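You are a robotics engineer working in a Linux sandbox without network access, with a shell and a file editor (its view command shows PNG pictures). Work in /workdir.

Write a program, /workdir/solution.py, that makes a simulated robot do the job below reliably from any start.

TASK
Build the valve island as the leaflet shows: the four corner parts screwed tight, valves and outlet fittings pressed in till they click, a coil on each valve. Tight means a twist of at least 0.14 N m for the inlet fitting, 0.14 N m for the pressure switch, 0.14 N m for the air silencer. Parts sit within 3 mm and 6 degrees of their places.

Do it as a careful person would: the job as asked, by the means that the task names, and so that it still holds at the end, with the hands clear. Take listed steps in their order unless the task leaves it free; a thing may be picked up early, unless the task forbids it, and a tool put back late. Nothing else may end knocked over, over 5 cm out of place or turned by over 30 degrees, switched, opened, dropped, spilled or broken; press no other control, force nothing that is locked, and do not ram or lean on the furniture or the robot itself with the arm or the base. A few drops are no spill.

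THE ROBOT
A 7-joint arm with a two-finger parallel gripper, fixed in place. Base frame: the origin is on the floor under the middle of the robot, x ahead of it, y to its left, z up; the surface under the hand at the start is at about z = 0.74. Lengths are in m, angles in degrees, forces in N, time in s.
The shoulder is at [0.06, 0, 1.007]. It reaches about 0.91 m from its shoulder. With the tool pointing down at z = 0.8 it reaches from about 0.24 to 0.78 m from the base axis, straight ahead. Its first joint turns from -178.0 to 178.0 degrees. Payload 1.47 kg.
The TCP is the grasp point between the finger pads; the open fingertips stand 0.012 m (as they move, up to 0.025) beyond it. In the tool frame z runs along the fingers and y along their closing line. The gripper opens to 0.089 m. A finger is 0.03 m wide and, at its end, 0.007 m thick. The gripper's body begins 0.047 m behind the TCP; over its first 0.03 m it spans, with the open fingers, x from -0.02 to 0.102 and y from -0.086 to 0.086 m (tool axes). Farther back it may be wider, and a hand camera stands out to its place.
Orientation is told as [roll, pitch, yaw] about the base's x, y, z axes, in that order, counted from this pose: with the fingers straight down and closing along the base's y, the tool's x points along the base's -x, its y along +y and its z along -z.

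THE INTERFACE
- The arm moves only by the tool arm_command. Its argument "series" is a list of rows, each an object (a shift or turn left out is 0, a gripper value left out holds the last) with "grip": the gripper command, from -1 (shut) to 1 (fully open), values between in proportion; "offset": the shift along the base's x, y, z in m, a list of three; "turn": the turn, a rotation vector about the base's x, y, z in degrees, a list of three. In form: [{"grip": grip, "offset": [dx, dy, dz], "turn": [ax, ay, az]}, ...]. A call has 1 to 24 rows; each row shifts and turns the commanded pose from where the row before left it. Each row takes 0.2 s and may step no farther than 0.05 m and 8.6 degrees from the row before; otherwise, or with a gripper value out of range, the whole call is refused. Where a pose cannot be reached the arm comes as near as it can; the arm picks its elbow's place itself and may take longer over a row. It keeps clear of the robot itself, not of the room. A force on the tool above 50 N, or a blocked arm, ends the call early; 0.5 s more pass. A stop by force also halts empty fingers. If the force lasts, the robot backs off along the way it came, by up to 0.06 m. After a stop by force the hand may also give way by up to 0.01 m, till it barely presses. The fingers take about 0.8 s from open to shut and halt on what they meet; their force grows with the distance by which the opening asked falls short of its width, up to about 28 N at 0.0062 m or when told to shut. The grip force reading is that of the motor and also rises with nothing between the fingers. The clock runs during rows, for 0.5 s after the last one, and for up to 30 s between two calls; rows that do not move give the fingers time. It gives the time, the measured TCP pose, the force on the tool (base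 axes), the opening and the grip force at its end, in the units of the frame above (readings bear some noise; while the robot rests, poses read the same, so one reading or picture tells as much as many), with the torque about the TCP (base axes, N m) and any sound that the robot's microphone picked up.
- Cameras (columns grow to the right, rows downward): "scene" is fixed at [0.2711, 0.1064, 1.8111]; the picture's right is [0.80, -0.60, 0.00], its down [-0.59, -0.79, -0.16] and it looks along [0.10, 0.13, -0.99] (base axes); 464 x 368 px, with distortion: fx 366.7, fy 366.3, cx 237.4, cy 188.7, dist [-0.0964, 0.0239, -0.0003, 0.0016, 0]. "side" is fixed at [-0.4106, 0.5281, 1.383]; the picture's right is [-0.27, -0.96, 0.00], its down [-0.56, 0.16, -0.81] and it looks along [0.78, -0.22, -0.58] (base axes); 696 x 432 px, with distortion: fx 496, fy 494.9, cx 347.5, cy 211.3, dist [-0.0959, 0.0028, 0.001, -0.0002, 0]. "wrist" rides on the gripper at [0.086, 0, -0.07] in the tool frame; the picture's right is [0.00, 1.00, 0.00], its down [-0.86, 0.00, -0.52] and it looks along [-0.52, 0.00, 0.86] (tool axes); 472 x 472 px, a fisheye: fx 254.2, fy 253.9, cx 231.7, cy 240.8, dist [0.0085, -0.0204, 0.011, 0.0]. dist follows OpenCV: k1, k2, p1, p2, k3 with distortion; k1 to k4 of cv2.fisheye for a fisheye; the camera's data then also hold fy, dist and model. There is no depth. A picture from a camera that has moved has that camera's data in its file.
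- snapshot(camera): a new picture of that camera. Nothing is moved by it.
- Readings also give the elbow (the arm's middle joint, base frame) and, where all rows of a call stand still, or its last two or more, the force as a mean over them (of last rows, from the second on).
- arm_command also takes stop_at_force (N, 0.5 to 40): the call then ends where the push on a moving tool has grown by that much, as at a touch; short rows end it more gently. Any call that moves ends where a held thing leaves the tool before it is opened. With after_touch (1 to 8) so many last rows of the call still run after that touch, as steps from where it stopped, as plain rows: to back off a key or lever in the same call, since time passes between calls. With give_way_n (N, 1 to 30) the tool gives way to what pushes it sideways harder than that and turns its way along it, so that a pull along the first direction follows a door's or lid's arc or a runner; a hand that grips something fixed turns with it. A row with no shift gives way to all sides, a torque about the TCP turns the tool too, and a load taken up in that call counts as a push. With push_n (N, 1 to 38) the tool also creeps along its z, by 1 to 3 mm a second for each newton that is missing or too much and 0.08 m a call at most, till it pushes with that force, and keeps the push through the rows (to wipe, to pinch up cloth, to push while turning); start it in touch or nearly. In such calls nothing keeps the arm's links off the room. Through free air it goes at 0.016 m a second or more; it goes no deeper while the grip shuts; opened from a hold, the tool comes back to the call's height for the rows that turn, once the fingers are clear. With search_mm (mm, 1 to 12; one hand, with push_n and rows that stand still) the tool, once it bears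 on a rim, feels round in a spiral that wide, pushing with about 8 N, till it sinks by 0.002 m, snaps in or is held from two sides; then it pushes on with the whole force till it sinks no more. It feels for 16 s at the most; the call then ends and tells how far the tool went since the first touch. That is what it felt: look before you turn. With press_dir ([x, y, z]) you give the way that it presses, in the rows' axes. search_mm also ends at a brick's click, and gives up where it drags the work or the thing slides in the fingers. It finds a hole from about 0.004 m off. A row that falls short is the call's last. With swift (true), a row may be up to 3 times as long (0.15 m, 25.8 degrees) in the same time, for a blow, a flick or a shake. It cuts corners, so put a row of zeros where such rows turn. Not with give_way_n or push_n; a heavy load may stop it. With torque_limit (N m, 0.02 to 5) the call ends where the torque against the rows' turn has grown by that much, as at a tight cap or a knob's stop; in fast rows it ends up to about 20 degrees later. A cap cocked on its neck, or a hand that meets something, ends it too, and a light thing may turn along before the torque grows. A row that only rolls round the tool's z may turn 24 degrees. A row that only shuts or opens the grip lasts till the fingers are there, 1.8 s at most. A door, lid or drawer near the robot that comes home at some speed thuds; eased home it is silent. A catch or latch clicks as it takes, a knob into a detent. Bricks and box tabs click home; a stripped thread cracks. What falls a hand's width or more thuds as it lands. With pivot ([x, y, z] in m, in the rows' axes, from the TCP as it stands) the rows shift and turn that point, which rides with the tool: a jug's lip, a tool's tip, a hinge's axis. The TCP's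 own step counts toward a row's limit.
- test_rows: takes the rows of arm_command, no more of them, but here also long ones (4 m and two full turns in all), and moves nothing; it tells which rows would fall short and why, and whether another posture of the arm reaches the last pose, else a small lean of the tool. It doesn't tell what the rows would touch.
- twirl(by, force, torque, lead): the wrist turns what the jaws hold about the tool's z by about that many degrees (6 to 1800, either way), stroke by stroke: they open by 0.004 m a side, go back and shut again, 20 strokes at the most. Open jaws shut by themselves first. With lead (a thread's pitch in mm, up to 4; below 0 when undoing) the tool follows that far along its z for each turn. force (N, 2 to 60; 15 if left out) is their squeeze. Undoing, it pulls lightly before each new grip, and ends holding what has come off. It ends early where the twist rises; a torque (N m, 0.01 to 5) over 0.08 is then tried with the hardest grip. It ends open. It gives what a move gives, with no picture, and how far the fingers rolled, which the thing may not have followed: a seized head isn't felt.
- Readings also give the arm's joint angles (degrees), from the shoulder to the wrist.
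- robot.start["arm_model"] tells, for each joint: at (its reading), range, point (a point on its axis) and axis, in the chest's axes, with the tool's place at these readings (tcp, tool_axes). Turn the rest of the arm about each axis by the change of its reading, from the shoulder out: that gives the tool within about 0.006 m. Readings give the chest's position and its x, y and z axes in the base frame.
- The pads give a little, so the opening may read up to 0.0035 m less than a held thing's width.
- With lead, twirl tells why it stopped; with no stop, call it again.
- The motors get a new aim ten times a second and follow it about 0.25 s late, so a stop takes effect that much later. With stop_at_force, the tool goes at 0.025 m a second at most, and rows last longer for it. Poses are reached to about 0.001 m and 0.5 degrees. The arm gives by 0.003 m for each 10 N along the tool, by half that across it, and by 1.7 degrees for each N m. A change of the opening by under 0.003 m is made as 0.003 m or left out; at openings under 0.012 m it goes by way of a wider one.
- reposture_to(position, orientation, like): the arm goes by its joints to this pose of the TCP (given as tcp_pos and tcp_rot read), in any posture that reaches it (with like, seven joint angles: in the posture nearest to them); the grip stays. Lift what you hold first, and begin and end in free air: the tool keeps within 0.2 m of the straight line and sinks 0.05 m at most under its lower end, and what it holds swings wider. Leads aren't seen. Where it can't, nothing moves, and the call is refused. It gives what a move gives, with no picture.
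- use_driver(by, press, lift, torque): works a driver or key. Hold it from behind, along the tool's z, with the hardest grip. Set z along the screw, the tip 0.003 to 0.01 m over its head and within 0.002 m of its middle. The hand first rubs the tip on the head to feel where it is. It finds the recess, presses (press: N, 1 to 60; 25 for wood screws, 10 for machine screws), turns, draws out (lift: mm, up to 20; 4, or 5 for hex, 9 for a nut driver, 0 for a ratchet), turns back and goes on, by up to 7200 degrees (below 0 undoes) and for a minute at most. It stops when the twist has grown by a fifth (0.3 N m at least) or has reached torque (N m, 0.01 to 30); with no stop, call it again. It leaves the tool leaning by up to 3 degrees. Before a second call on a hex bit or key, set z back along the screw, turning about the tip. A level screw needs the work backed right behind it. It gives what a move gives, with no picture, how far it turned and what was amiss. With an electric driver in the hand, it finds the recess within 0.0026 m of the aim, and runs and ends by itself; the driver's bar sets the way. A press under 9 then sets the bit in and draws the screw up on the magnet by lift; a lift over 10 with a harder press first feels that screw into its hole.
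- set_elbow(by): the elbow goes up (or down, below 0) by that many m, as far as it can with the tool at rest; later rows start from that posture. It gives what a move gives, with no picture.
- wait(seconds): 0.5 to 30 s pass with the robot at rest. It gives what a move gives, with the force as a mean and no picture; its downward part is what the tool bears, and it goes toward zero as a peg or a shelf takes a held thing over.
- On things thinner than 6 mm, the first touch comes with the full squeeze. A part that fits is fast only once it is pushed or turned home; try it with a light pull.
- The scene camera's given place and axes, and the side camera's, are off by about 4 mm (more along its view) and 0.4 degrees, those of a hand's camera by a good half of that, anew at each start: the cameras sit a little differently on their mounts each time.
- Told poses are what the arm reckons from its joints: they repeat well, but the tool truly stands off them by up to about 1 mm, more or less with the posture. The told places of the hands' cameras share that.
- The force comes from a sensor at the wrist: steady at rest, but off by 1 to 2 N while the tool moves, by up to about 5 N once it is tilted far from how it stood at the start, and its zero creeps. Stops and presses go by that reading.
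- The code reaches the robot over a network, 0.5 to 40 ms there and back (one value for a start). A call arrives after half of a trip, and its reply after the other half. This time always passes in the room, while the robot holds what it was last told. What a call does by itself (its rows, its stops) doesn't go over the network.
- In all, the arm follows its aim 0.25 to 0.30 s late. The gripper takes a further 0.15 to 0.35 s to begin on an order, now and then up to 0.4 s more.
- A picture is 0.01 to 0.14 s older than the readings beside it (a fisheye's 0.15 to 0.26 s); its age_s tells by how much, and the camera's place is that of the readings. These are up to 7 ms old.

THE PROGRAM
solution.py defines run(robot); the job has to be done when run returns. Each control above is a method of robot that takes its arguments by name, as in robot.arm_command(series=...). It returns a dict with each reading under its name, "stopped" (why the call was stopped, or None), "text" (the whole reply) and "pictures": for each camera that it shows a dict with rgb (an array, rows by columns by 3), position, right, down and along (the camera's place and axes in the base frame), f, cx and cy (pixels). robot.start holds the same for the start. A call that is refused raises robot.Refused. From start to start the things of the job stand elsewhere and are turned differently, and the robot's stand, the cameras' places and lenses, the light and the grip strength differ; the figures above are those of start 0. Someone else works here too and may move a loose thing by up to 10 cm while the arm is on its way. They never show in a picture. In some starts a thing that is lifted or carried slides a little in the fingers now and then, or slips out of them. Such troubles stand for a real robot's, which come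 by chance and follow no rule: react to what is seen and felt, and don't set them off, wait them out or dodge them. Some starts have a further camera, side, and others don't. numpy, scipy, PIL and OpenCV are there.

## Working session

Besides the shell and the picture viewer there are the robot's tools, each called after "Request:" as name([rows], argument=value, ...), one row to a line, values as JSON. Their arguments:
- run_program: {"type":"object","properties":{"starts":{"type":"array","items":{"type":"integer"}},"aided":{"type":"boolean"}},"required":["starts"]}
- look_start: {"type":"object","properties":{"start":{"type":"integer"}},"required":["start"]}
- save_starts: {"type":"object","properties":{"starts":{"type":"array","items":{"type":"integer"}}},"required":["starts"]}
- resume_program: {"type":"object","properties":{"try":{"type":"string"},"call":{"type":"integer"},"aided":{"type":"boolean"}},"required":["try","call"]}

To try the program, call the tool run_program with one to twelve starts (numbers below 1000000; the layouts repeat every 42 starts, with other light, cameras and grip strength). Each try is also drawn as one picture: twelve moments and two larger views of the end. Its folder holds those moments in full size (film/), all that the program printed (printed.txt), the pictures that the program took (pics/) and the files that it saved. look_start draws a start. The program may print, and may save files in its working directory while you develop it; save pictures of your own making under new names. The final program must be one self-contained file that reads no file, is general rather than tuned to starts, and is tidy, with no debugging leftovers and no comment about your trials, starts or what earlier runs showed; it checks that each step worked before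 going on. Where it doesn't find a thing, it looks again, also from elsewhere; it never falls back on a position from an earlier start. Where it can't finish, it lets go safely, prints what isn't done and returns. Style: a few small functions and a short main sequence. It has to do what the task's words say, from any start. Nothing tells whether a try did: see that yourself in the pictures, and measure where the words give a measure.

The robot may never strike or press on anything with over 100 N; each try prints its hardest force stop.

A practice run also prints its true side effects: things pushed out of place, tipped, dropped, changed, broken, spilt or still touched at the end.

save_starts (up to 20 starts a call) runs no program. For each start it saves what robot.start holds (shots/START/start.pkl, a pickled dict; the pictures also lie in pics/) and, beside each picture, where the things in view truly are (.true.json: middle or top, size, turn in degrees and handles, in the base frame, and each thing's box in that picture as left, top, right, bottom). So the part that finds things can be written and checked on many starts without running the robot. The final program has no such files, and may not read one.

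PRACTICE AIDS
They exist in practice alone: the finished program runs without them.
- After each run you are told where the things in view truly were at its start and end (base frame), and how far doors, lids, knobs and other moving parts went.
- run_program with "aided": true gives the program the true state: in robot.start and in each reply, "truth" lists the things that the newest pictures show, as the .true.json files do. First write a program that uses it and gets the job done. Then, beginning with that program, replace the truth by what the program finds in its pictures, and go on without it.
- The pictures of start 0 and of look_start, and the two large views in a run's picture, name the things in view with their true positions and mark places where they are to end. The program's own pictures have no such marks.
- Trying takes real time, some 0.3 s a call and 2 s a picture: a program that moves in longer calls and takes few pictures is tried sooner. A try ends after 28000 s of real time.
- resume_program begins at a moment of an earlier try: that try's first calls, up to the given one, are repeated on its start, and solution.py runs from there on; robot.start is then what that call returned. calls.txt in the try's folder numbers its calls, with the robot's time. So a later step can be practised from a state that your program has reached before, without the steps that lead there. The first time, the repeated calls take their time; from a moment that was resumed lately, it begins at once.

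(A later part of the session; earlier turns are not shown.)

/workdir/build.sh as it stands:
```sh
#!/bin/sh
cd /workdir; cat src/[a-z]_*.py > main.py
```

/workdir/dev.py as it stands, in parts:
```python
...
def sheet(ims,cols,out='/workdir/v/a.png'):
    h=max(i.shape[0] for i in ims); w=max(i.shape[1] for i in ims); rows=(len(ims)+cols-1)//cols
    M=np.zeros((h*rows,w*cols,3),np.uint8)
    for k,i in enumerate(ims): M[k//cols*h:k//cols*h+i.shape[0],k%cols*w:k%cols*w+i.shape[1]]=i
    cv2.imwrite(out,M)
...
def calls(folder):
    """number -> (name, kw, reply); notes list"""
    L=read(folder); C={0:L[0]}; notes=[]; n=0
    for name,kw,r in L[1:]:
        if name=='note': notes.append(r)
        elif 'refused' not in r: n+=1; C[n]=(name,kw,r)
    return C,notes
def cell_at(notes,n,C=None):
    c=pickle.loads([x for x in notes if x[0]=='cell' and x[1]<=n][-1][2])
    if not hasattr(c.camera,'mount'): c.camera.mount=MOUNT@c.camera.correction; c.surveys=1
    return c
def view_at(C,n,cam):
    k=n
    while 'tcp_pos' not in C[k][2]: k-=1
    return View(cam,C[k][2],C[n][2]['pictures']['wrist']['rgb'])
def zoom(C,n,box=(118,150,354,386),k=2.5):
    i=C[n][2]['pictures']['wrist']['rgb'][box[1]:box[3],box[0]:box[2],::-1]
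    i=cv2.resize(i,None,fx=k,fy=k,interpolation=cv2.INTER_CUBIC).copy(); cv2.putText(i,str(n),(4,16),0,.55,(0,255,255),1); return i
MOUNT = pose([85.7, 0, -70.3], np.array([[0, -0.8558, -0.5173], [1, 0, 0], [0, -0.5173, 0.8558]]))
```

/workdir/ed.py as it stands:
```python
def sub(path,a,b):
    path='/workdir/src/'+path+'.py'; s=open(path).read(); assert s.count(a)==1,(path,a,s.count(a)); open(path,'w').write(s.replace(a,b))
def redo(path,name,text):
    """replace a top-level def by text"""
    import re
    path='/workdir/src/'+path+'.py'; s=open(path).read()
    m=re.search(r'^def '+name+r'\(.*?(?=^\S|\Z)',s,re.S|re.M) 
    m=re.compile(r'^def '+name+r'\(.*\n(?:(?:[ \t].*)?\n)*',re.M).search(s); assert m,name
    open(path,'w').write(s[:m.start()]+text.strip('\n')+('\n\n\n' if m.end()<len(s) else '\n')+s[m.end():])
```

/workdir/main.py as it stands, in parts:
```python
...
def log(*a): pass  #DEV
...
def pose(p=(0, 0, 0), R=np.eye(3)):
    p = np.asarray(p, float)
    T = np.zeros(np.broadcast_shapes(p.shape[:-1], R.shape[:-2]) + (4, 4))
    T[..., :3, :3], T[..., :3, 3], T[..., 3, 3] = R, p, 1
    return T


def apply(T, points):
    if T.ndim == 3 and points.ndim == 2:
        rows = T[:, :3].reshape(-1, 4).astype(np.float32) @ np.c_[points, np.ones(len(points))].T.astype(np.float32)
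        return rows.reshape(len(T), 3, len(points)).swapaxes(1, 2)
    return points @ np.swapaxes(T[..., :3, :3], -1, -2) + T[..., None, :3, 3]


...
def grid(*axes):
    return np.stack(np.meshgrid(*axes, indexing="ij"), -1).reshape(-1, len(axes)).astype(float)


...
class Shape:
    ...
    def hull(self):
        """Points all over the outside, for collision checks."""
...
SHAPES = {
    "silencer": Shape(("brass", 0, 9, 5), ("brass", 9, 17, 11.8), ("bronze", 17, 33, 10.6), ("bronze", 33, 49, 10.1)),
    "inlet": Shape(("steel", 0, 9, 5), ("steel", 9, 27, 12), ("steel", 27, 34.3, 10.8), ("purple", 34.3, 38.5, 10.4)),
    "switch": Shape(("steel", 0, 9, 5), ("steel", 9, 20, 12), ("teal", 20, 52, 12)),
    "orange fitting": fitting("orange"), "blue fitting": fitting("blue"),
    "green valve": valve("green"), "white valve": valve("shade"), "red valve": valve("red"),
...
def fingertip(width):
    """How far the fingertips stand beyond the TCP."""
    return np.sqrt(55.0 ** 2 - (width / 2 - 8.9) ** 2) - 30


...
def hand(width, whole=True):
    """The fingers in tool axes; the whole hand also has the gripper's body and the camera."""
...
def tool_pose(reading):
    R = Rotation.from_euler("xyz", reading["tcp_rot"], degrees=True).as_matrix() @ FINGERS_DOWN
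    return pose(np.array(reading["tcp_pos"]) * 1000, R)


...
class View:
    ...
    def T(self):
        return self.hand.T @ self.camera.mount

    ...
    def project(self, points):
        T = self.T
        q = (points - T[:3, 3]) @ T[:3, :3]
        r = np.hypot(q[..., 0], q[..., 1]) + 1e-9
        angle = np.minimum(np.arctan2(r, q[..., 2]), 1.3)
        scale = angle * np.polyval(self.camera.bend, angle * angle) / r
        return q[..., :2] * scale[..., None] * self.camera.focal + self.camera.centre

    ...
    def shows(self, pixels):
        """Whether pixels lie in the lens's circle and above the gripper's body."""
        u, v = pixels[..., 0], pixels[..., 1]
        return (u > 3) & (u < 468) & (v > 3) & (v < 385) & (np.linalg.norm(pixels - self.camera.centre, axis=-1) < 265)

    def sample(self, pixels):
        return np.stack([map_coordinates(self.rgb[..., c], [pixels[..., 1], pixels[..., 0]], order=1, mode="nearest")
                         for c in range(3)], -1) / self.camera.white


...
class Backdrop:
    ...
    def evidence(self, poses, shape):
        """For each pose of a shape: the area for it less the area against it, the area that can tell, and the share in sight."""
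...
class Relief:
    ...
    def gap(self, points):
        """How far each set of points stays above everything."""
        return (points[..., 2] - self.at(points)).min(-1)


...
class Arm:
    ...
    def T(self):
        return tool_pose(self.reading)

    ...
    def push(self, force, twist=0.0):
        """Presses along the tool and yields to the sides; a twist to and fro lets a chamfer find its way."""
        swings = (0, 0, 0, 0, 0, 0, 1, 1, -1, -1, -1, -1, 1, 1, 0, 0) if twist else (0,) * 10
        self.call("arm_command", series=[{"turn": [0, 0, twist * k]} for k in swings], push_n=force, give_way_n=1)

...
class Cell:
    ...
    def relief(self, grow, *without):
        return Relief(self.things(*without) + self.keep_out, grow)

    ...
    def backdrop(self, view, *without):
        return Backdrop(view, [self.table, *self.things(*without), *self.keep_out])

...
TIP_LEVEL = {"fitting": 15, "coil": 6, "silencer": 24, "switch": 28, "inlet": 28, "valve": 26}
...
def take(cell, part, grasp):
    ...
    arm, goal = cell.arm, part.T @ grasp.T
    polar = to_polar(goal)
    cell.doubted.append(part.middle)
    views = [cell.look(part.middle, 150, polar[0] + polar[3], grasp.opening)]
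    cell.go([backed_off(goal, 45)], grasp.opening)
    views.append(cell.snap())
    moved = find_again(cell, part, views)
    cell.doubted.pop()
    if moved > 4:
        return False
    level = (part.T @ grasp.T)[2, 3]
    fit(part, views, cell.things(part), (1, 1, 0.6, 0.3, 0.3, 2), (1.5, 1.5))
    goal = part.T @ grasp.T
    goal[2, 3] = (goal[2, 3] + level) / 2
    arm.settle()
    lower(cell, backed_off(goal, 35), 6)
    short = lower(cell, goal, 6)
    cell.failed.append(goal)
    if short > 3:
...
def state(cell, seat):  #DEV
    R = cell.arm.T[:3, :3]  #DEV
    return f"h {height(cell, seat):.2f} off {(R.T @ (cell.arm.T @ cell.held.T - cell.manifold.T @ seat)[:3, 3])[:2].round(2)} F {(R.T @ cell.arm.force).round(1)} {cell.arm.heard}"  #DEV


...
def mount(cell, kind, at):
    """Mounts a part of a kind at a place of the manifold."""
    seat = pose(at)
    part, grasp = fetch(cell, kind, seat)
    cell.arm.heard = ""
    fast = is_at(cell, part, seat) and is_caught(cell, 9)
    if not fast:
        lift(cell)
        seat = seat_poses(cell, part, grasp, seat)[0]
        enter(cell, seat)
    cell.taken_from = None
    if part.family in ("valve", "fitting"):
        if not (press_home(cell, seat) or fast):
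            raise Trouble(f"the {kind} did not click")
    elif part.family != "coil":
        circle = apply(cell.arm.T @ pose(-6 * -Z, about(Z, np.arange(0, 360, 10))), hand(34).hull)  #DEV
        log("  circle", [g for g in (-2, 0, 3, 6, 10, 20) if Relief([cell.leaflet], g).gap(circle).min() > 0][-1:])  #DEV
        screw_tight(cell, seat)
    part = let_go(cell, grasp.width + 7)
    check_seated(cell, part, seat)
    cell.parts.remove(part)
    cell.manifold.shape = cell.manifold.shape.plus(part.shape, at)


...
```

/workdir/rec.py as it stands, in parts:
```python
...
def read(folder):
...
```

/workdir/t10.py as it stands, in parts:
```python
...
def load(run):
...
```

View /workdir/v/a.png

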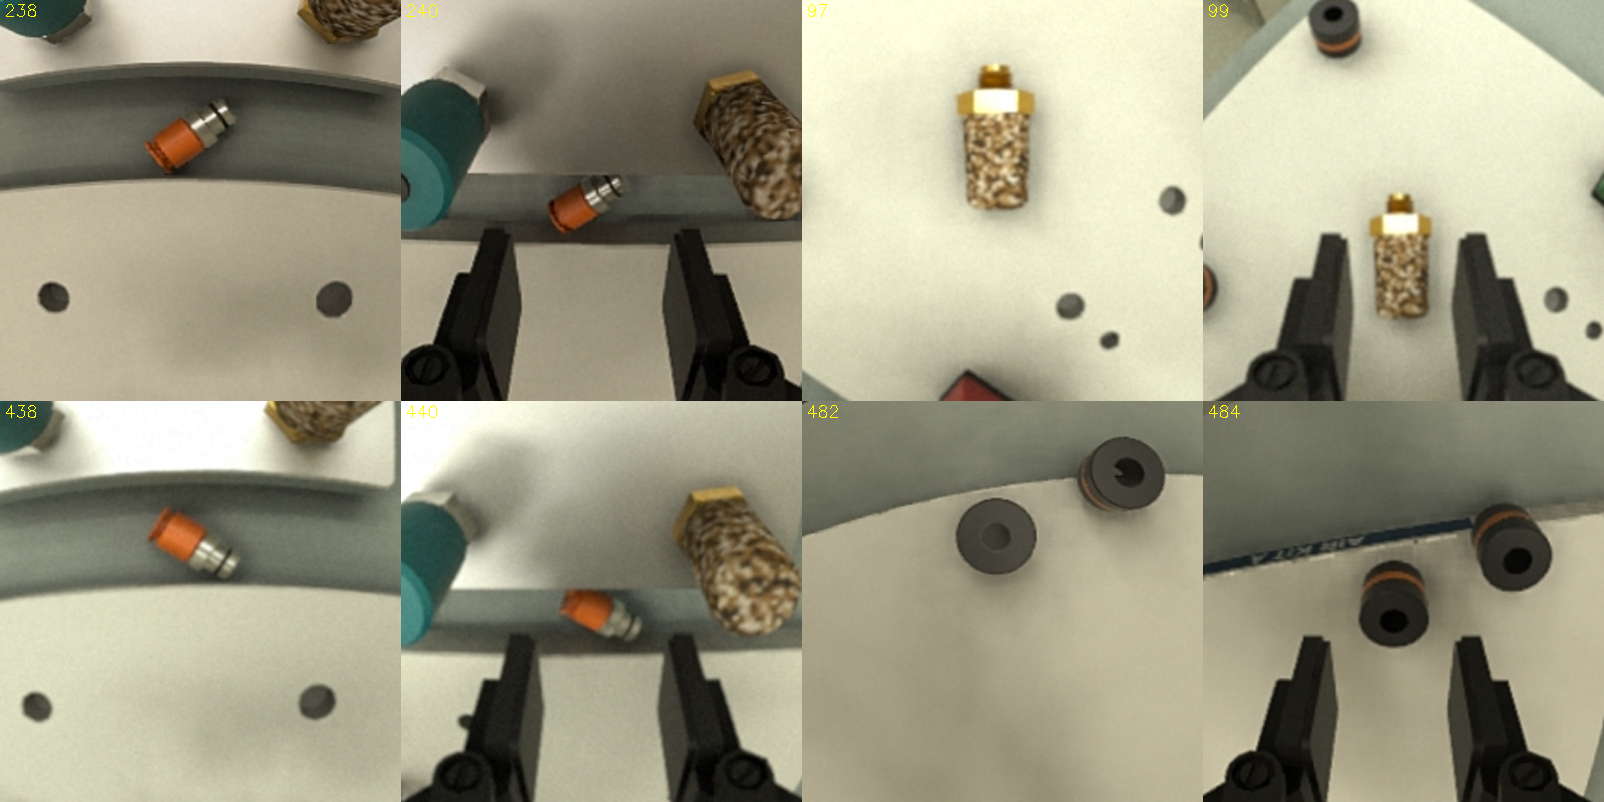

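```bash
cd /workdir; cat > t24.py <<'E'
from dev import *
C,N=calls('runs/025_start135')
for k in range(256,270):
    name,kw,r=C[k]
    if 'tcp_pos' in r: print(k,name,len(kw.get('series',[])),{a:b for a,b in kw.items() if a!='series'},np.round(tool_pose(r)[:3,3],1),r['contact_force'],round(r['width']*1000,1),(r['stopped'] or '')[:60], np.sum([x.get('offset',[0,0,0]) for x in kw.get('series',[])] or [[0]],0).round(4))
ns=[k for k in range(255,274) if C[k][0]=='snapshot']
sheet([zoom(C,k,(118,130,354,366),1.7) for k in ns],4)
E
python3 t24.py; grep -h "in hand" runs/025_start*/log.txt | sed 's/\[ */[/g; s/ *\]/]/g; s/  */ /g' | awk '{gsub(/\]/,"",$14); if ($14>1.5 || $6<0.3) print}' | head -30
```

```text
256 arm_command 2 {} [598.8 146.2 804. ] [0.7, -0.8, 0.2] 21.6  [0 0 0]
258 arm_command 4 {'stop_at_force': 25} [599.4 146.4 833.9] [0.5, -1.1, -0.9] 20.8  [-0.    0.    0.03]
259 arm_command 24 {} [609.4 235.9 855.6] [0.8, -0.8, -0.8] 20.8  [0.0098 0.0901 0.021 ]
260 arm_command 10 {} [608.4 267.6 862.5] [0.6, -0.9, -1.1] 20.8  [-0.0001  0.0314  0.007 ]
262 arm_command 4 {} [565.1 293.2 839.8] [0.5, -0.9, -0.8] 20.8  [-0.0441  0.0254 -0.0227]
263 arm_command 4 {'stop_at_force': 4} [564.9 293.2 829. ] [0.8, -0.4, -0.2] 20.8 stopped in row 2: the force on the tool changed by as much a [-0.    0.   -0.02]
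265 arm_command 3 {'stop_at_force': 4} [564.9 293.2 829. ] [0.5, -0.8, 0.5] 20.8 stopped in row 1: the force on the tool changed by as much a [ 0.0003  0.0001 -0.0116]
266 arm_command 16 {'push_n': 5, 'give_way_n': 1} [564.9 293.3 828.9] [0.1, -1.1, 5.1] 20.8  [0 0 0]
267 arm_command 10 {'push_n': 1, 'give_way_n': 1} [564.9 293.3 828.9] [1.0, -0.6, 0.0] 20.8  [0 0 0]
268 arm_command 6 {'stop_at_force': 5} [564.9 293.3 828.9] [0.5, -0.9, -1.4] 20.8 stopped in row 5: the force on the tool changed by as much a [0.    0.    0.003]
269 twirl 0 {'by': 1800, 'force': 20, 'torque': 0.2, 'lead': 2.0} [565.4 293.  824.6] [0.5, -0.8, -0.2] 31.6 the twist at the wrist rose to the torque asked for [0]
[53 116] in hand 0.33 0.26 first [0. 0. 1.2] slid [0. 0.1 -0. -0.1
[114 329] in hand 0.26 0.2 first [-0. -0. -0.] slid [-0. -0. 0. -0.2
[199 485] in hand 0.45 0.63 first [0. -0. 0.8] slid [-0. 0.1 1.6 2.4
[221 526] in hand 0.18 0.22 first [-0. 0. -0.] slid [-0. 0. -0. -0.6
[264 696] in hand 0.24 0.24 first [-0. -0. -0.4] slid [0. 0.1 7.1 0.6
[73 152] in hand 0.22 0.14 first [0. -0. 1.] slid [-0. 0. -0. -0.3
[97 295] in hand 0.21 0.34 first [0. -0. -0.1] slid [-0. 0.1 1.8 1.5
[141 386] in hand 0.25 0.19 first [-0. -0. 0.9] slid [-0. 0.1 8.2 -0.4
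[183 555] in hand 0.15 0.61 first [0. -0. -0.6] slid [-0. 0.3 1.9 0.5
[291 917] in hand 0.45 0.0 first [-0. -0. 0.3] slid [-0. -0. 0. 0.0
[116 329] in hand 0.37 0.29 first [-0. -0.1 0.7] slid [-0. -0. -0.1 -0.9
[51 111] in hand 0.31 0.24 first [-0. 0. 0.9] slid [-0. 0. -0. -0.4
[71 242] in hand 0.4 0.27 first [-0. 0. 1.3] slid [-0. 0.1 -0.2 1.0
[55 116] in hand 0.28 0.26 first [-0. -0. -0.3] slid [-0. 0. -0.1 -0.4
[78 246] in hand 0.32 0.42 first [0. 0. 0.4] slid [-0. -0. 1.9 2.1
[99 284] in hand 0.3 0.24 first [0. -0. 0.7] slid [-0. -0. 0. -0.5
[139 449] in hand 0.39 0.57 first [-0. -0.1 -1.3] slid [0.1 -0.1 3.4 -0.4
[512 1371] in hand 0.27 0.47 first [-0. -0. -0.2] slid [0. 0. 3.3 0.9
[69 145] in hand 0.26 0.22 first [-0. 0.1 1.2] slid [-0. 0.1 -0. -0.4
[127 347] in hand 0.27 0.34 first [0. -0. 0.1] slid [-0. 0. 6.9 -0.8
[444 1227] in hand 0.26 0.55 first [-0. 0. -0.2] slid [-0. 0. 1.7 3.9
[53 114] in hand 0.26 0.18 first [0. 0. 0.9] slid [0. 0. 0. -0.0
[75 234] in hand 0.25 0.4 first [0. -0. 0.5] slid [-0. -0.1 3.8 1.9
[96 271] in hand 0.23 0.26 first [-0. 0. -0.1] slid [-0. -0. -0.3 -1.3
[335 947] in hand 0.52 0.34 first [-0. 0. -0.3] slid [0. 0. 12.1 -3.0
[485 1269] in hand 0.45 0.52 first [-0.1 -0.2 -0.] slid [-0.1 -0.3 4. -1.2
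[70 147] in hand 0.32 0.35 first [-0. 0. 0.1] slid [-0. 0.1 8. -0.9
[136 372] in hand 0.35 0.29 first [-0. 0. 0.8] slid [-0. 0. -0. -0.4
[94 278] in hand 0.33 0.26 first [-0. 0. 0.8] slid [-0. 0. -0. -0.5
[53 115] in hand 0.27 0.26 first [0. -0.1 0.7] slid [-0. -0.2 4.2 -0.2
```

View /workdir/v/a.png

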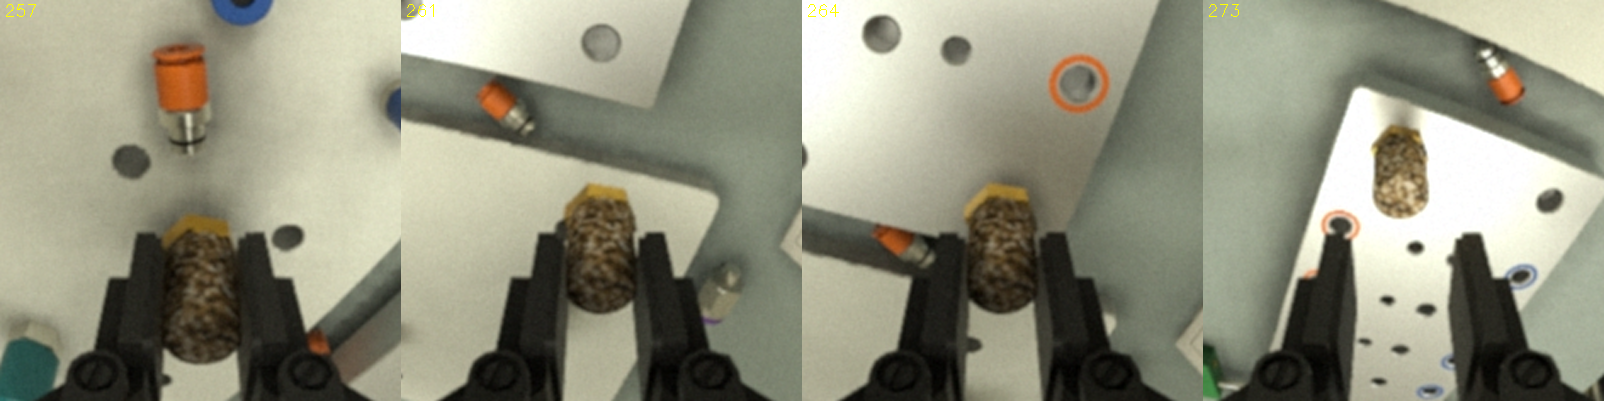

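```bash
cd /workdir; cat > t25.py <<'E'
"""collect in-hand pairs at entry"""
from dev import *
import re
out=[]
TYP={'fitting':1.0,'valve':4.6,'coil':0.6,'silencer':5.0,'inlet':5.1,'switch':5.4}
for f in sorted(glob.glob('runs/02[3-5]_start*/log.txt')):
    if '023_start11' in f or '023_start9/' in f: continue
    L=open(f).read().split('\n'); C,N=calls(f[:-8]); got=False
    for i,l in enumerate(L):
        if 'MOUNT' in l: kind=re.search(r"'(.*?)'",l)[1]
        if 'held off' in l: n0=int(l.split()[0][1:])+1; got=False
        if ' over (0, 0)' in l and not got:
            got=True; j=i-1; used='SLID' in L[j]; j-=used
            n1=int(L[j].split()[0][1:]); slid=float(re.search(r'slid \[(.*?)\]',L[j])[1].split()[2])
            if 'pushed' not in L[i+1]: continue
            h=float(re.search(r'pushed h (\S+)',L[i+1])[1]); true=h-TYP[kind.split()[-1]]+used*slid
            if abs(true)>1.5 or len(out)%3==0 or kind=='silencer':
                c=cell_at(N,n1); c.parts=[]; out.append((f[5:-8],kind,n1,c,view_at(C,n0,c.camera),view_at(C,n1,c.camera),true,slid,used))
            else: out.append(None)
out=[o for o in out if o]
for o in out:
    for v in o[4:6]: v.rgb=None
pickle.dump(out,open('v/inhand.pkl','wb')); print(len(out))
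for o in out:
    if abs(o[6])>1.5: print(o[:3],round(o[6],1),o[7],o[8])
E
python3 t25.py
```

```text
298
('023_start10', 'orange fitting', 253) 2.3 2.0 True
('023_start12', 'coil', 471) 4.3 -0.2 False
('023_start14', 'coil', 444) 9.4 -0.1 False
('023_start14', 'coil', 465) 12.4 1.8 True
('023_start14', 'coil', 486) 7.3 3.2 True
('023_start21', 'white valve', 377) 5.1 0.0 False
('023_start24', 'coil', 388) 2.7 0.2 False
('023_start24', 'coil', 409) 3.7 -0.3 False
('023_start25', 'coil', 519) 2.8 -0.1 False
('023_start30', 'red valve', 466) 4.8 4.6 True
('024_start27', 'switch', 231) 2.5 1.2 False
('024_start32', 'green valve', 528) 8.1 6.4 True
('024_start32', 'coil', 649) 5.6 -0.1 False
('024_start32', 'coil', 670) 7.6 -0.0 False
('024_start32', 'coil', 694) 9.4 -0.0 False
('024_start32', 'coil', 715) 8.2 -0.3 False
('024_start33', 'coil', 544) 3.4 2.9 True
('024_start36', 'coil', 505) 2.9 -0.3 False
('024_start51', 'switch', 241) 2.6 2.4 True
('024_start51', 'red valve', 617) 11.3 11.5 True
('025_start131', 'orange fitting', 237) 1.7 1.1 False
('025_start135', 'silencer', 264) 17.5 7.1 False
('025_start142', 'coil', 514) 9.5 -0.2 False
('025_start142', 'coil', 535) 8.6 -0.2 False
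('025_start142', 'coil', 577) 6.3 -0.1 False
('025_start153', 'red valve', 485) 3.9 4.0 True
('025_start155', 'white valve', 341) 1.6 0.2 False
('025_start155', 'coil', 449) 11.8 -0.2 False
('025_start155', 'coil', 472) 11.7 -0.1 False
('025_start155', 'coil', 493) 11.5 -0.4 False
('025_start155', 'coil', 516) 13.5 -0.1 False
('025_start157', 'white valve', 293) 1.8 0.2 False
('025_start157', 'coil', 398) 11.6 -0.2 False
('025_start157', 'coil', 421) 10.2 -0.3 False
('025_start157', 'coil', 443) 11.9 -0.2 False
('025_start157', 'coil', 464) 8.9 -0.4 False
```

```bash
cd /workdir; grep -A14 "MOUNT ('coil'" runs/025_start155/log.txt | grep "over\|pushed\|again\|seated" | sed 's/  */ /g'; cat > t26.py <<'E'
from dev import *
out=pickle.load(open('v/inhand.pkl','rb'))
res=[]
for name,kind,n,c,v0,v1,true,slid,used in out:
    if kind=='coil' and abs(true)>1.5 and not used: true=0
    fam=kind.split()[-1]
    for v in (v0,v1): v.rgb=cv2.GaussianBlur(v.raw.astype(np.float32),(0,0),.6)
    sh=SHAPES[kind]; width=np.ptp(sh.hull[sh.hull[:,2]>TIP_LEVEL[fam],0])
    best=None
    drops=np.arange(-4,25,1.0); curves=[]
    bds=[c.backdrop(v) for v in (v0,v1)]
    for y in ([X,-X] if fam=='valve' else [X]):
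        held=np.linalg.inv(pose(Z*(TIP_LEVEL[fam]+fingertip(round(width))),np.c_[np.cross(y,-Z),y,-Z]))
        cs=[b.evidence(b.view.hand.T@pose(np.outer(drops,Z))@held,sh) for b in bds]
        if best is None or cs[0][0].max()>best[0][0].max(): best=cs
    d=[drops[(x[0]/(x[1]+50)).argmax()] for x in best]; q=[(x[0]/(x[1]+50)).max() for x in best]
    res.append((kind,d[1]-d[0]-true,d[0]))
    if abs(true)>1.5 or abs(d[1]-d[0])>2: print(name,kind,n,'true',round(true,1),'edge',slid,used,'colour',d,np.round(q,2),flush=True)
for k in SHAPES:
    r=np.array([x[1:] for x in res if x[0]==k])
    if len(r): print(k,len(r),np.percentile(r[:,0],[0,10,50,90,100]).round(1),np.percentile(r[:,1],[0,50,100]))
E
python3 t26.py
```

```text
[450 1191] over (0, 0) h 28.00 off [-0.35 -0.5 ] F [ 0.4 -0.5 -0.5] 
[451 1195] pushed h 12.40 off [ 0.27 -0.69] F [ 0.9 -0.4 -0.7] 
[455 1199] seated 0.67 [0.09 0.02 0.33]
[473 1236] over (0, 0) h 28.18 off [-0.12 -0.66] F [ 0.3 -0.6 -0.5] 
[474 1239] pushed h 12.28 off [ 0.36 -0.35] F [ 0.2 -0.7 -0.6] 
[478 1244] seated 0.62 [ 0.01 -0.01 0.35]
[494 1277] over (0, 0) h 28.41 off [-0.11 0.27] F [-0.7 0. -0.7] 
[495 1281] pushed h 12.11 off [ 0.12 -0.15] F [-0.5 0.1 -0.8] 
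[499 1286] seated 0.65 [-0.04 -0.05 0.05]
[517 1324] over (0, 0) h 27.75 off [-0.27 -0.15] F [-0.8 -0. -0.9] 
[518 1328] pushed h 14.05 off [-0.04 -0.1 ] F [-0.6 -0.2 -0.9] 
[519 1331] again h 0.55 off [-0.02 0.2 ] F [ 0.2 -1.2 -8.1] 
[523 1337] seated 0.68 [0.04 0.13 0.39]
023_start10 silencer 51 true -0.1 edge 0.0 False colour [np.float64(8.0), np.float64(1.0)] [0.69 0.54]
023_start10 orange fitting 230 true 0.4 edge 0.4 False colour [np.float64(21.0), np.float64(-3.0)] [ 0.   -0.35]
023_start10 orange fitting 253 true 2.3 edge 2.0 True colour [np.float64(22.0), np.float64(3.0)] [ 0.   -0.41]
023_start12 orange fitting 228 true 0.5 edge -1.0 False colour [np.float64(22.0), np.float64(-1.0)] [ 0.   -0.34]
023_start12 orange fitting 335 true -0.0 edge 0.1 False colour [np.float64(1.0), np.float64(-2.0)] [-0.15 -0.37]
023_start12 blue fitting 535 true 0.7 edge -0.3 False colour [np.float64(-2.0), np.float64(24.0)] [ 0.52 -0.24]
023_start14 silencer 51 true -0.2 edge 7.9 False colour [np.float64(14.0), np.float64(1.0)] [0.52 0.39]
023_start14 silencer 95 true 0.3 edge -0.2 False colour [np.float64(18.0), np.float64(-3.0)] [0.34 0.16]
023_start14 inlet 136 true -0.1 edge 0.1 False colour [np.float64(-1.0), np.float64(2.0)] [0.35 0.43]
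023_start14 orange fitting 205 true -0.3 edge -0.7 False colour [np.float64(21.0), np.float64(-2.0)] [ 0.   -0.37]
023_start14 coil 465 true 12.4 edge 1.8 True colour [np.float64(0.0), np.float64(1.0)] [0.83 0.78]
023_start14 coil 486 true 7.3 edge 3.2 True colour [np.float64(0.0), np.float64(3.0)] [0.82 0.63]
023_start14 blue fitting 616 true 0.1 edge 0.4 False colour [np.float64(1.0), np.float64(-3.0)] [0.16 0.13]
023_start16 silencer 51 true -0.2 edge 0.1 False colour [np.float64(20.0), np.float64(-2.0)] [0.57 0.52]
023_start16 silencer 109 true -0.3 edge -0.1 False colour [np.float64(20.0), np.float64(-3.0)] [0.44 0.44]
023_start16 orange fitting 247 true -0.2 edge 0.0 False colour [np.float64(21.0), np.float64(-3.0)] [ 0.   -0.39]
023_start16 blue fitting 831 true -0.3 edge -0.0 False colour [np.float64(8.0), np.float64(-1.0)] [ 0.42 -0.4 ]
023_start21 silencer 111 true 0.1 edge 0.1 False colour [np.float64(20.0), np.float64(7.0)] [0.48 0.43]
023_start21 orange fitting 216 true 0.2 edge 0.1 False colour [np.float64(21.0), np.float64(0.0)] [ 0.   -0.39]
023_start21 orange fitting 286 true 0.0 edge -1.1 False colour [np.float64(20.0), np.float64(-1.0)] [ 0.   -0.35]
023_start21 white valve 377 true 5.1 edge 0.0 False colour [np.float64(2.0), np.float64(2.0)] [ 0.34 -0.19]
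023_start21 blue fitting 565 true -0.3 edge -0.2 False colour [np.float64(6.0), np.float64(0.0)] [ 0.41 -0.26]
023_start22 silencer 68 true -0.1 edge 0.2 False colour [np.float64(23.0), np.float64(-1.0)] [0.44 0.35]
023_start22 silencer 125 true 0.3 edge -0.4 False colour [np.float64(0.0), np.float64(-3.0)] [0.43 0.29]
023_start22 orange fitting 259 true 0.0 edge -0.3 False colour [np.float64(21.0), np.float64(-1.0)] [ 0.   -0.38]
023_start22 blue fitting 716 true -0.2 edge 0.2 False colour [np.float64(9.0), np.float64(-2.0)] [0.22 0.25]
023_start24 silencer 53 true 0.5 edge 6.8 False colour [np.float64(19.0), np.float64(6.0)] [0.67 0.34]
023_start24 switch 181 true -0.1 edge -0.1 False colour [np.float64(3.0), np.float64(-1.0)] [0.68 0.65]
023_start24 orange fitting 249 true 0.5 edge -0.5 False colour [np.float64(21.0), np.float64(0.0)] [ 0.   -0.39]
023_start25 silencer 51 true 0.3 edge 8.2 False colour [np.float64(18.0), np.float64(-1.0)] [0.64 0.34]
023_start25 silencer 113 true -0.7 edge 7.9 False colour [np.float64(20.0), np.float64(0.0)] [0.37 0.38]
023_start25 orange fitting 217 true -0.4 edge -0.8 False colour [np.float64(22.0), np.float64(0.0)] [ 0.   -0.34]
023_start26 silencer 53 true -0.3 edge -2.3 False colour [np.float64(15.0), np.float64(-3.0)] [0.38 0.3 ]
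023_start26 orange fitting 246 true -0.1 edge -0.7 False colour [np.float64(21.0), np.float64(0.0)] [ 0.   -0.39]
023_start26 red valve 467 true -0.5 edge 0.2 False colour [np.float64(2.0), np.float64(-1.0)] [0.75 0.67]
023_start26 blue fitting 663 true 0.5 edge 0.0 False colour [np.float64(0.0), np.float64(-3.0)] [ 0.44 -0.21]
023_start30 silencer 131 true -0.1 edge 8.1 False colour [np.float64(-1.0), np.float64(2.0)] [0.46 0.24]
023_start30 orange fitting 290 true -0.1 edge -0.1 False colour [np.float64(21.0), np.float64(-2.0)] [ 0.   -0.35]
023_start30 white valve 381 true 0.4 edge -0.1 False colour [np.float64(1.0), np.float64(-2.0)] [ 0.15 -0.11]
023_start30 red valve 466 true 4.8 edge 4.6 True colour [np.float64(0.0), np.float64(4.0)] [0.69 0.72]
024_start27 silencer 51 true 0.2 edge 0.0 False colour [np.float64(17.0), np.float64(2.0)] [0.71 0.56]
024_start27 silencer 92 true 0.1 edge -0.2 False colour [np.float64(0.0), np.float64(9.0)] [0.54 0.35]
024_start27 switch 231 true 2.5 edge 1.2 False colour [np.float64(4.0), np.float64(-2.0)] [0.64 0.51]
024_start27 orange fitting 322 true 0.1 edge -0.2 False colour [np.float64(22.0), np.float64(-3.0)] [ 0.   -0.39]
024_start27 orange fitting 391 true 0.1 edge 0.1 False colour [np.float64(22.0), np.float64(-1.0)] [ 0.   -0.35]
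024_start27 blue fitting 831 true -0.2 edge 0.4 False colour [np.float64(7.0), np.float64(1.0)] [ 0.38 -0.34]
024_start28 orange fitting 255 true -0.6 edge -0.0 False colour [np.float64(20.0), np.float64(-2.0)] [ 0.   -0.35]
024_start29 silencer 68 true 0.2 edge 0.3 False colour [np.float64(21.0), np.float64(1.0)] [0.4  0.47]
024_start29 silencer 156 true 0.7 edge 0.0 False colour [np.float64(19.0), np.float64(2.0)] [0.49 0.33]
024_start29 orange fitting 316 true 0.3 edge -0.5 False colour [np.float64(21.0), np.float64(-2.0)] [ 0.   -0.39]
024_start29 blue fitting 835 true -0.3 edge -0.1 False colour [np.float64(7.0), np.float64(-3.0)] [ 0.33 -0.09]
024_start31 silencer 53 true 0.0 edge 0.1 False colour [np.float64(8.0), np.float64(0.0)] [0.56 0.35]
024_start31 orange fitting 181 true 0.2 edge 0.0 False colour [np.float64(22.0), np.float64(-1.0)] [ 0.   -0.34]
024_start31 orange fitting 250 true 0.4 edge -0.3 False colour [np.float64(20.0), np.float64(-2.0)] [ 0.   -0.39]
024_start31 blue fitting 662 true 0.1 edge -0.1 False colour [np.float64(8.0), np.float64(-2.0)] [ 0.15 -0.12]
024_start32 orange fitting 319 true 0.4 edge -0.2 False colour [np.float64(21.0), np.float64(-1.0)] [ 0.   -0.38]
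024_start32 green valve 528 true 8.1 edge 6.4 True colour [np.float64(1.0), np.float64(6.0)] [0.79 0.75]
024_start32 blue fitting 759 true -0.2 edge -0.1 False colour [np.float64(0.0), np.float64(-4.0)] [ 0.25 -0.22]
024_start33 switch 213 true -0.4 edge -0.4 False colour [np.float64(1.0), np.float64(-4.0)] [0.65 0.46]
024_start33 orange fitting 305 true 0.2 edge -0.0 False colour [np.float64(-1.0), np.float64(2.0)] [-0.12 -0.38]
024_start33 coil 544 true 3.4 edge 2.9 True colour [np.float64(-1.0), np.float64(2.0)] [0.86 0.84]
024_start33 blue fitting 675 true -0.2 edge -0.1 False colour [np.float64(-2.0), np.float64(1.0)] [ 0.04 -0.4 ]
024_start36 silencer 51 true 0.1 edge -0.8 False colour [np.float64(12.0), np.float64(-2.0)] [0.5  0.22]
024_start36 orange fitting 202 true -0.1 edge -0.0 False colour [np.float64(21.0), np.float64(0.0)] [ 0.   -0.35]
024_start36 blue fitting 567 true 0.4 edge 0.0 False colour [np.float64(-2.0), np.float64(8.0)] [ 0.2  -0.16]
024_start38 orange fitting 266 true -0.2 edge -0.1 False colour [np.float64(20.0), np.float64(-4.0)] [ 0.   -0.37]
024_start38 blue fitting 572 true 0.1 edge -0.0 False colour [np.float64(8.0), np.float64(-3.0)] [ 0.49 -0.19]
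024_start39 silencer 53 true -0.2 edge 7.9 False colour [np.float64(18.0), np.float64(-3.0)] [0.51 0.34]
024_start39 silencer 77 true 0.1 edge 8.2 False colour [np.float64(12.0), np.float64(1.0)] [0.49 0.39]
024_start39 orange fitting 212 true 0.4 edge -0.1 False colour [np.float64(22.0), np.float64(-1.0)] [ 0.   -0.38]
024_start39 blue fitting 834 true 0.3 edge 0.0 False colour [np.float64(10.0), np.float64(0.0)] [ 0.26 -0.31]
024_start40 silencer 113 true -0.2 edge -0.4 False colour [np.float64(1.0), np.float64(-4.0)] [0.49 0.18]
024_start40 orange fitting 221 true 0.2 edge 0.0 False colour [np.float64(22.0), np.float64(-2.0)] [ 0.   -0.38]
024_start40 orange fitting 290 true 0.3 edge 0.0 False colour [np.float64(21.0), np.float64(-3.0)] [ 0.   -0.38]
024_start40 blue fitting 567 true 0.1 edge 0.4 False colour [np.float64(20.0), np.float64(5.0)] [0.   0.28]
024_start40 blue fitting 636 true 0.2 edge -0.1 False colour [np.float64(7.0), np.float64(1.0)] [ 0.24 -0.39]
024_start41 silencer 57 true -0.2 edge 7.3 False colour [np.float64(-1.0), np.float64(-4.0)] [0.71 0.26]
024_start41 silencer 81 true 0.0 edge 0.0 False colour [np.float64(3.0), np.float64(0.0)] [0.66 0.48]
024_start41 orange fitting 259 true -0.1 edge -0.7 False colour [np.float64(21.0), np.float64(-2.0)] [ 0.   -0.37]
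024_start51 silencer 109 true 0.2 edge -0.0 False colour [np.float64(21.0), np.float64(0.0)] [0.28 0.32]
024_start51 switch 241 true 2.6 edge 2.4 True colour [np.float64(2.0), np.float64(6.0)] [0.71 0.62]
024_start51 red valve 617 true 11.3 edge 11.5 True colour [np.float64(2.0), np.float64(10.0)] [0.79 0.61]
024_start51 blue fitting 943 true -0.1 edge 0.2 False colour [np.float64(1.0), np.float64(-2.0)] [-0.01 -0.17]
025_start131 silencer 53 true 0.2 edge -0.0 False colour [np.float64(8.0), np.float64(1.0)] [0.64 0.29]
025_start131 orange fitting 237 true 1.7 edge 1.1 False colour [np.float64(21.0), np.float64(0.0)] [ 0.   -0.37]
025_start131 blue fitting 746 true 0.1 edge -0.3 False colour [np.float64(8.0), np.float64(-3.0)] [ 0.62 -0.07]
025_start135 silencer 221 true -0.8 edge -0.0 False colour [np.float64(20.0), np.float64(-2.0)] [0.3  0.44]
025_start135 silencer 264 true 17.5 edge 7.1 False colour [np.float64(-2.0), np.float64(17.0)] [0.49 0.58]
025_start135 blue fitting 988 true -0.5 edge -0.0 False colour [np.float64(2.0), np.float64(-1.0)] [ 0.28 -0.32]
025_start137 orange fitting 386 true 0.1 edge -0.4 False colour [np.float64(21.0), np.float64(-2.0)] [ 0.   -0.39]
025_start137 blue fitting 828 true 0.2 edge 0.0 False colour [np.float64(5.0), np.float64(0.0)] [ 0.42 -0.16]
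025_start138 silencer 54 true -0.5 edge 0.0 False colour [np.float64(9.0), np.float64(0.0)] [0.5  0.44]
025_start138 orange fitting 224 true 0.0 edge -0.7 False colour [np.float64(22.0), np.float64(-2.0)] [ 0.   -0.39]
025_start138 blue fitting 577 true 0.1 edge 0.2 False colour [np.float64(8.0), np.float64(-4.0)] [ 0.22 -0.24]
025_start138 blue fitting 763 true 0.5 edge 0.1 False colour [np.float64(8.0), np.float64(1.0)] [ 0.48 -0.39]
025_start142 silencer 51 true 0.7 edge -0.0 False colour [np.float64(24.0), np.float64(-4.0)] [0.53 0.38]
025_start142 silencer 112 true -0.0 edge -0.2 False colour [np.float64(0.0), np.float64(-4.0)] [0.46 0.4 ]
025_start142 orange fitting 223 true 0.4 edge 0.1 False colour [np.float64(21.0), np.float64(-3.0)] [ 0.   -0.38]
025_start142 blue fitting 621 true 0.1 edge -0.1 False colour [np.float64(20.0), np.float64(8.0)] [0. 0.]
025_start143 silencer 99 true 0.2 edge -0.0 False colour [np.float64(3.0), np.float64(-1.0)] [0.56 0.38]
025_start143 orange fitting 236 true -0.0 edge -0.1 False colour [np.float64(21.0), np.float64(1.0)] [ 0.   -0.37]
025_start145 silencer 99 true 0.5 edge 0.0 False colour [np.float64(20.0), np.float64(1.0)] [0.3  0.26]
025_start145 orange fitting 204 true -0.2 edge -0.0 False colour [np.float64(22.0), np.float64(0.0)] [ 0.   -0.39]
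025_start145 blue fitting 677 true -0.2 edge -0.1 False colour [np.float64(20.0), np.float64(-4.0)] [ 0.  -0.2]
025_start145 blue fitting 783 true -0.0 edge 0.0 False colour [np.float64(8.0), np.float64(-2.0)] [ 0.13 -0.08]
025_start148 silencer 69 true 0.4 edge -0.0 False colour [np.float64(21.0), np.float64(3.0)] [0.38 0.37]
025_start148 silencer 127 true -0.2 edge 6.9 False colour [np.float64(23.0), np.float64(-3.0)] [0.41 0.17]
025_start148 orange fitting 257 true 0.1 edge -0.3 False colour [np.float64(21.0), np.float64(0.0)] [ 0.   -0.38]
025_start153 silencer 53 true 0.1 edge 0.0 False colour [np.float64(12.0), np.float64(2.0)] [0.58 0.33]
025_start153 switch 198 true -0.5 edge -1.2 False colour [np.float64(3.0), np.float64(-2.0)] [0.64 0.45]
025_start153 orange fitting 266 true -0.4 edge -0.1 False colour [np.float64(21.0), np.float64(0.0)] [ 0.  -0.4]
025_start153 red valve 485 true 3.9 edge 4.0 True colour [np.float64(2.0), np.float64(5.0)] [0.71 0.69]
025_start155 silencer 136 true -0.1 edge -0.0 False colour [np.float64(22.0), np.float64(0.0)] [0.39 0.32]
025_start155 orange fitting 204 true -0.0 edge 0.1 False colour [np.float64(22.0), np.float64(-1.0)] [ 0.   -0.33]
025_start155 orange fitting 276 true 0.3 edge -0.0 False colour [np.float64(22.0), np.float64(1.0)] [ 0.   -0.39]
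025_start155 white valve 341 true 1.6 edge 0.2 False colour [np.float64(1.0), np.float64(1.0)] [ 0.61 -0.23]
025_start155 blue fitting 625 true -0.5 edge 0.0 False colour [np.float64(8.0), np.float64(-2.0)] [ 0.2 -0.1]
025_start157 orange fitting 201 true -0.3 edge -0.5 False colour [np.float64(22.0), np.float64(0.0)] [ 0.   -0.35]
025_start157 white valve 293 true 1.8 edge 0.2 False colour [np.float64(1.0), np.float64(-1.0)] [ 0.59 -0.22]
025_start157 blue fitting 508 true 0.3 edge -0.1 False colour [np.float64(6.0), np.float64(-3.0)] [ 0.35 -0.29]
025_start165 silencer 53 true -0.1 edge 4.2 False colour [np.float64(10.0), np.float64(-3.0)] [0.65 0.44]
025_start165 silencer 77 true 0.3 edge 0.0 False colour [np.float64(9.0), np.float64(-2.0)] [0.64 0.45]
025_start165 orange fitting 212 true 0.2 edge 0.0 False colour [np.float64(21.0), np.float64(-2.0)] [ 0.  -0.4]
025_start165 blue fitting 530 true 0.6 edge -0.0 False colour [np.float64(1.0), np.float64(11.0)] [ 0.4  -0.18]
silencer 68 [-28.6 -21.2  -3.2   0.5   8.9] [-2.   3.5 24. ]
inlet 11 [-2.3 -2.1  0.9  2.3  3.1] [-1.  1.  3.]
switch 13 [-8.6 -4.6 -1.   1.   1.4] [1. 2. 4.]
orange fitting 46 [-25.1 -24.1 -21.9  -0.9   2.8] [-1. 21. 22.]
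blue fitting 45 [-23.8 -11.1  -2.9   2.1  25.3] [-2.  6. 20.]
green valve 23 [-3.1 -1.9 -0.5  0.3  1.4] [-1.  0.  3.]
white valve 15 [-5.1 -3.6 -0.1  0.9  1.1] [-2.  1.  2.]
red valve 14 [-3.3 -2.1 -0.8  0.7  1.8] [0. 1. 2.]
coil 63 [-11.4  -2.1  -0.3   0.1   0.8] [-2.  0.  2.]
```

```bash
cd /workdir; python3 - <<'E'
from ed import *
sub('g_job','''    if moved > 4:
        return False
''','''    crowded = cell.relief(2, part).gap(apply(part.T @ grasp.T, hand(round(grasp.opening)).hull)) < 0
    if moved > (1.5 if crowded else 4):
        log("  replan", crowded)  #DEV
        return False
''')
sub('g_job','''    elif part.family != "coil":
''','''    elif part.family == "coil":
        cell.arm.push(8)
        log("  coil", state(cell, seat))  #DEV
    else:
''')
E
./build.sh; cat > t27.py <<'E'
from dev import *
import re
seen={}
for f in sorted(glob.glob('runs/0[12]*_start*/log.txt'))[::-1]:
    s=int(re.search(r'start(\d+)',f)[1])%42
    if s in seen or not open(f).read().count('survey'): continue
    try:
        C,N=calls(f[:-8]); c=pickle.loads([x for x in N if x[0]=='cell'][0][2])
        if not hasattr(c.camera,'mount'): c.camera.mount=MOUNT@c.camera.correction
        ns=[k for k in C if C[k][0]=='snapshot' and 'wrist' in C[k][2]['pictures'] and k<45]
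        P=apply(c.leaflet.T,grid(np.arange(297,0,-1.5),np.arange(-210,210,1.5),[0])[:,[1,0,2]])
        V=max((view_at(C,k,c.camera) for k in ns),key=lambda v:(v.shows(v.project(P)).mean()-0.9).clip(0)*5+np.ptp(v.project(P)[:,1])/300*v.shows(v.project(P)).mean()**3)
        im=(V.sample(V.project(P))*230).clip(0,255).reshape(198,280,3)[...,::-1].astype(np.uint8).copy(); cv2.putText(im,str(s),(4,14),0,.5,(0,0,255),1); seen[s]=im
    except Exception as e: print(f,e)
print(len(seen)); sheet([seen[k] for k in sorted(seen)],6)
E
python3 t27.py
```

```text
42
```

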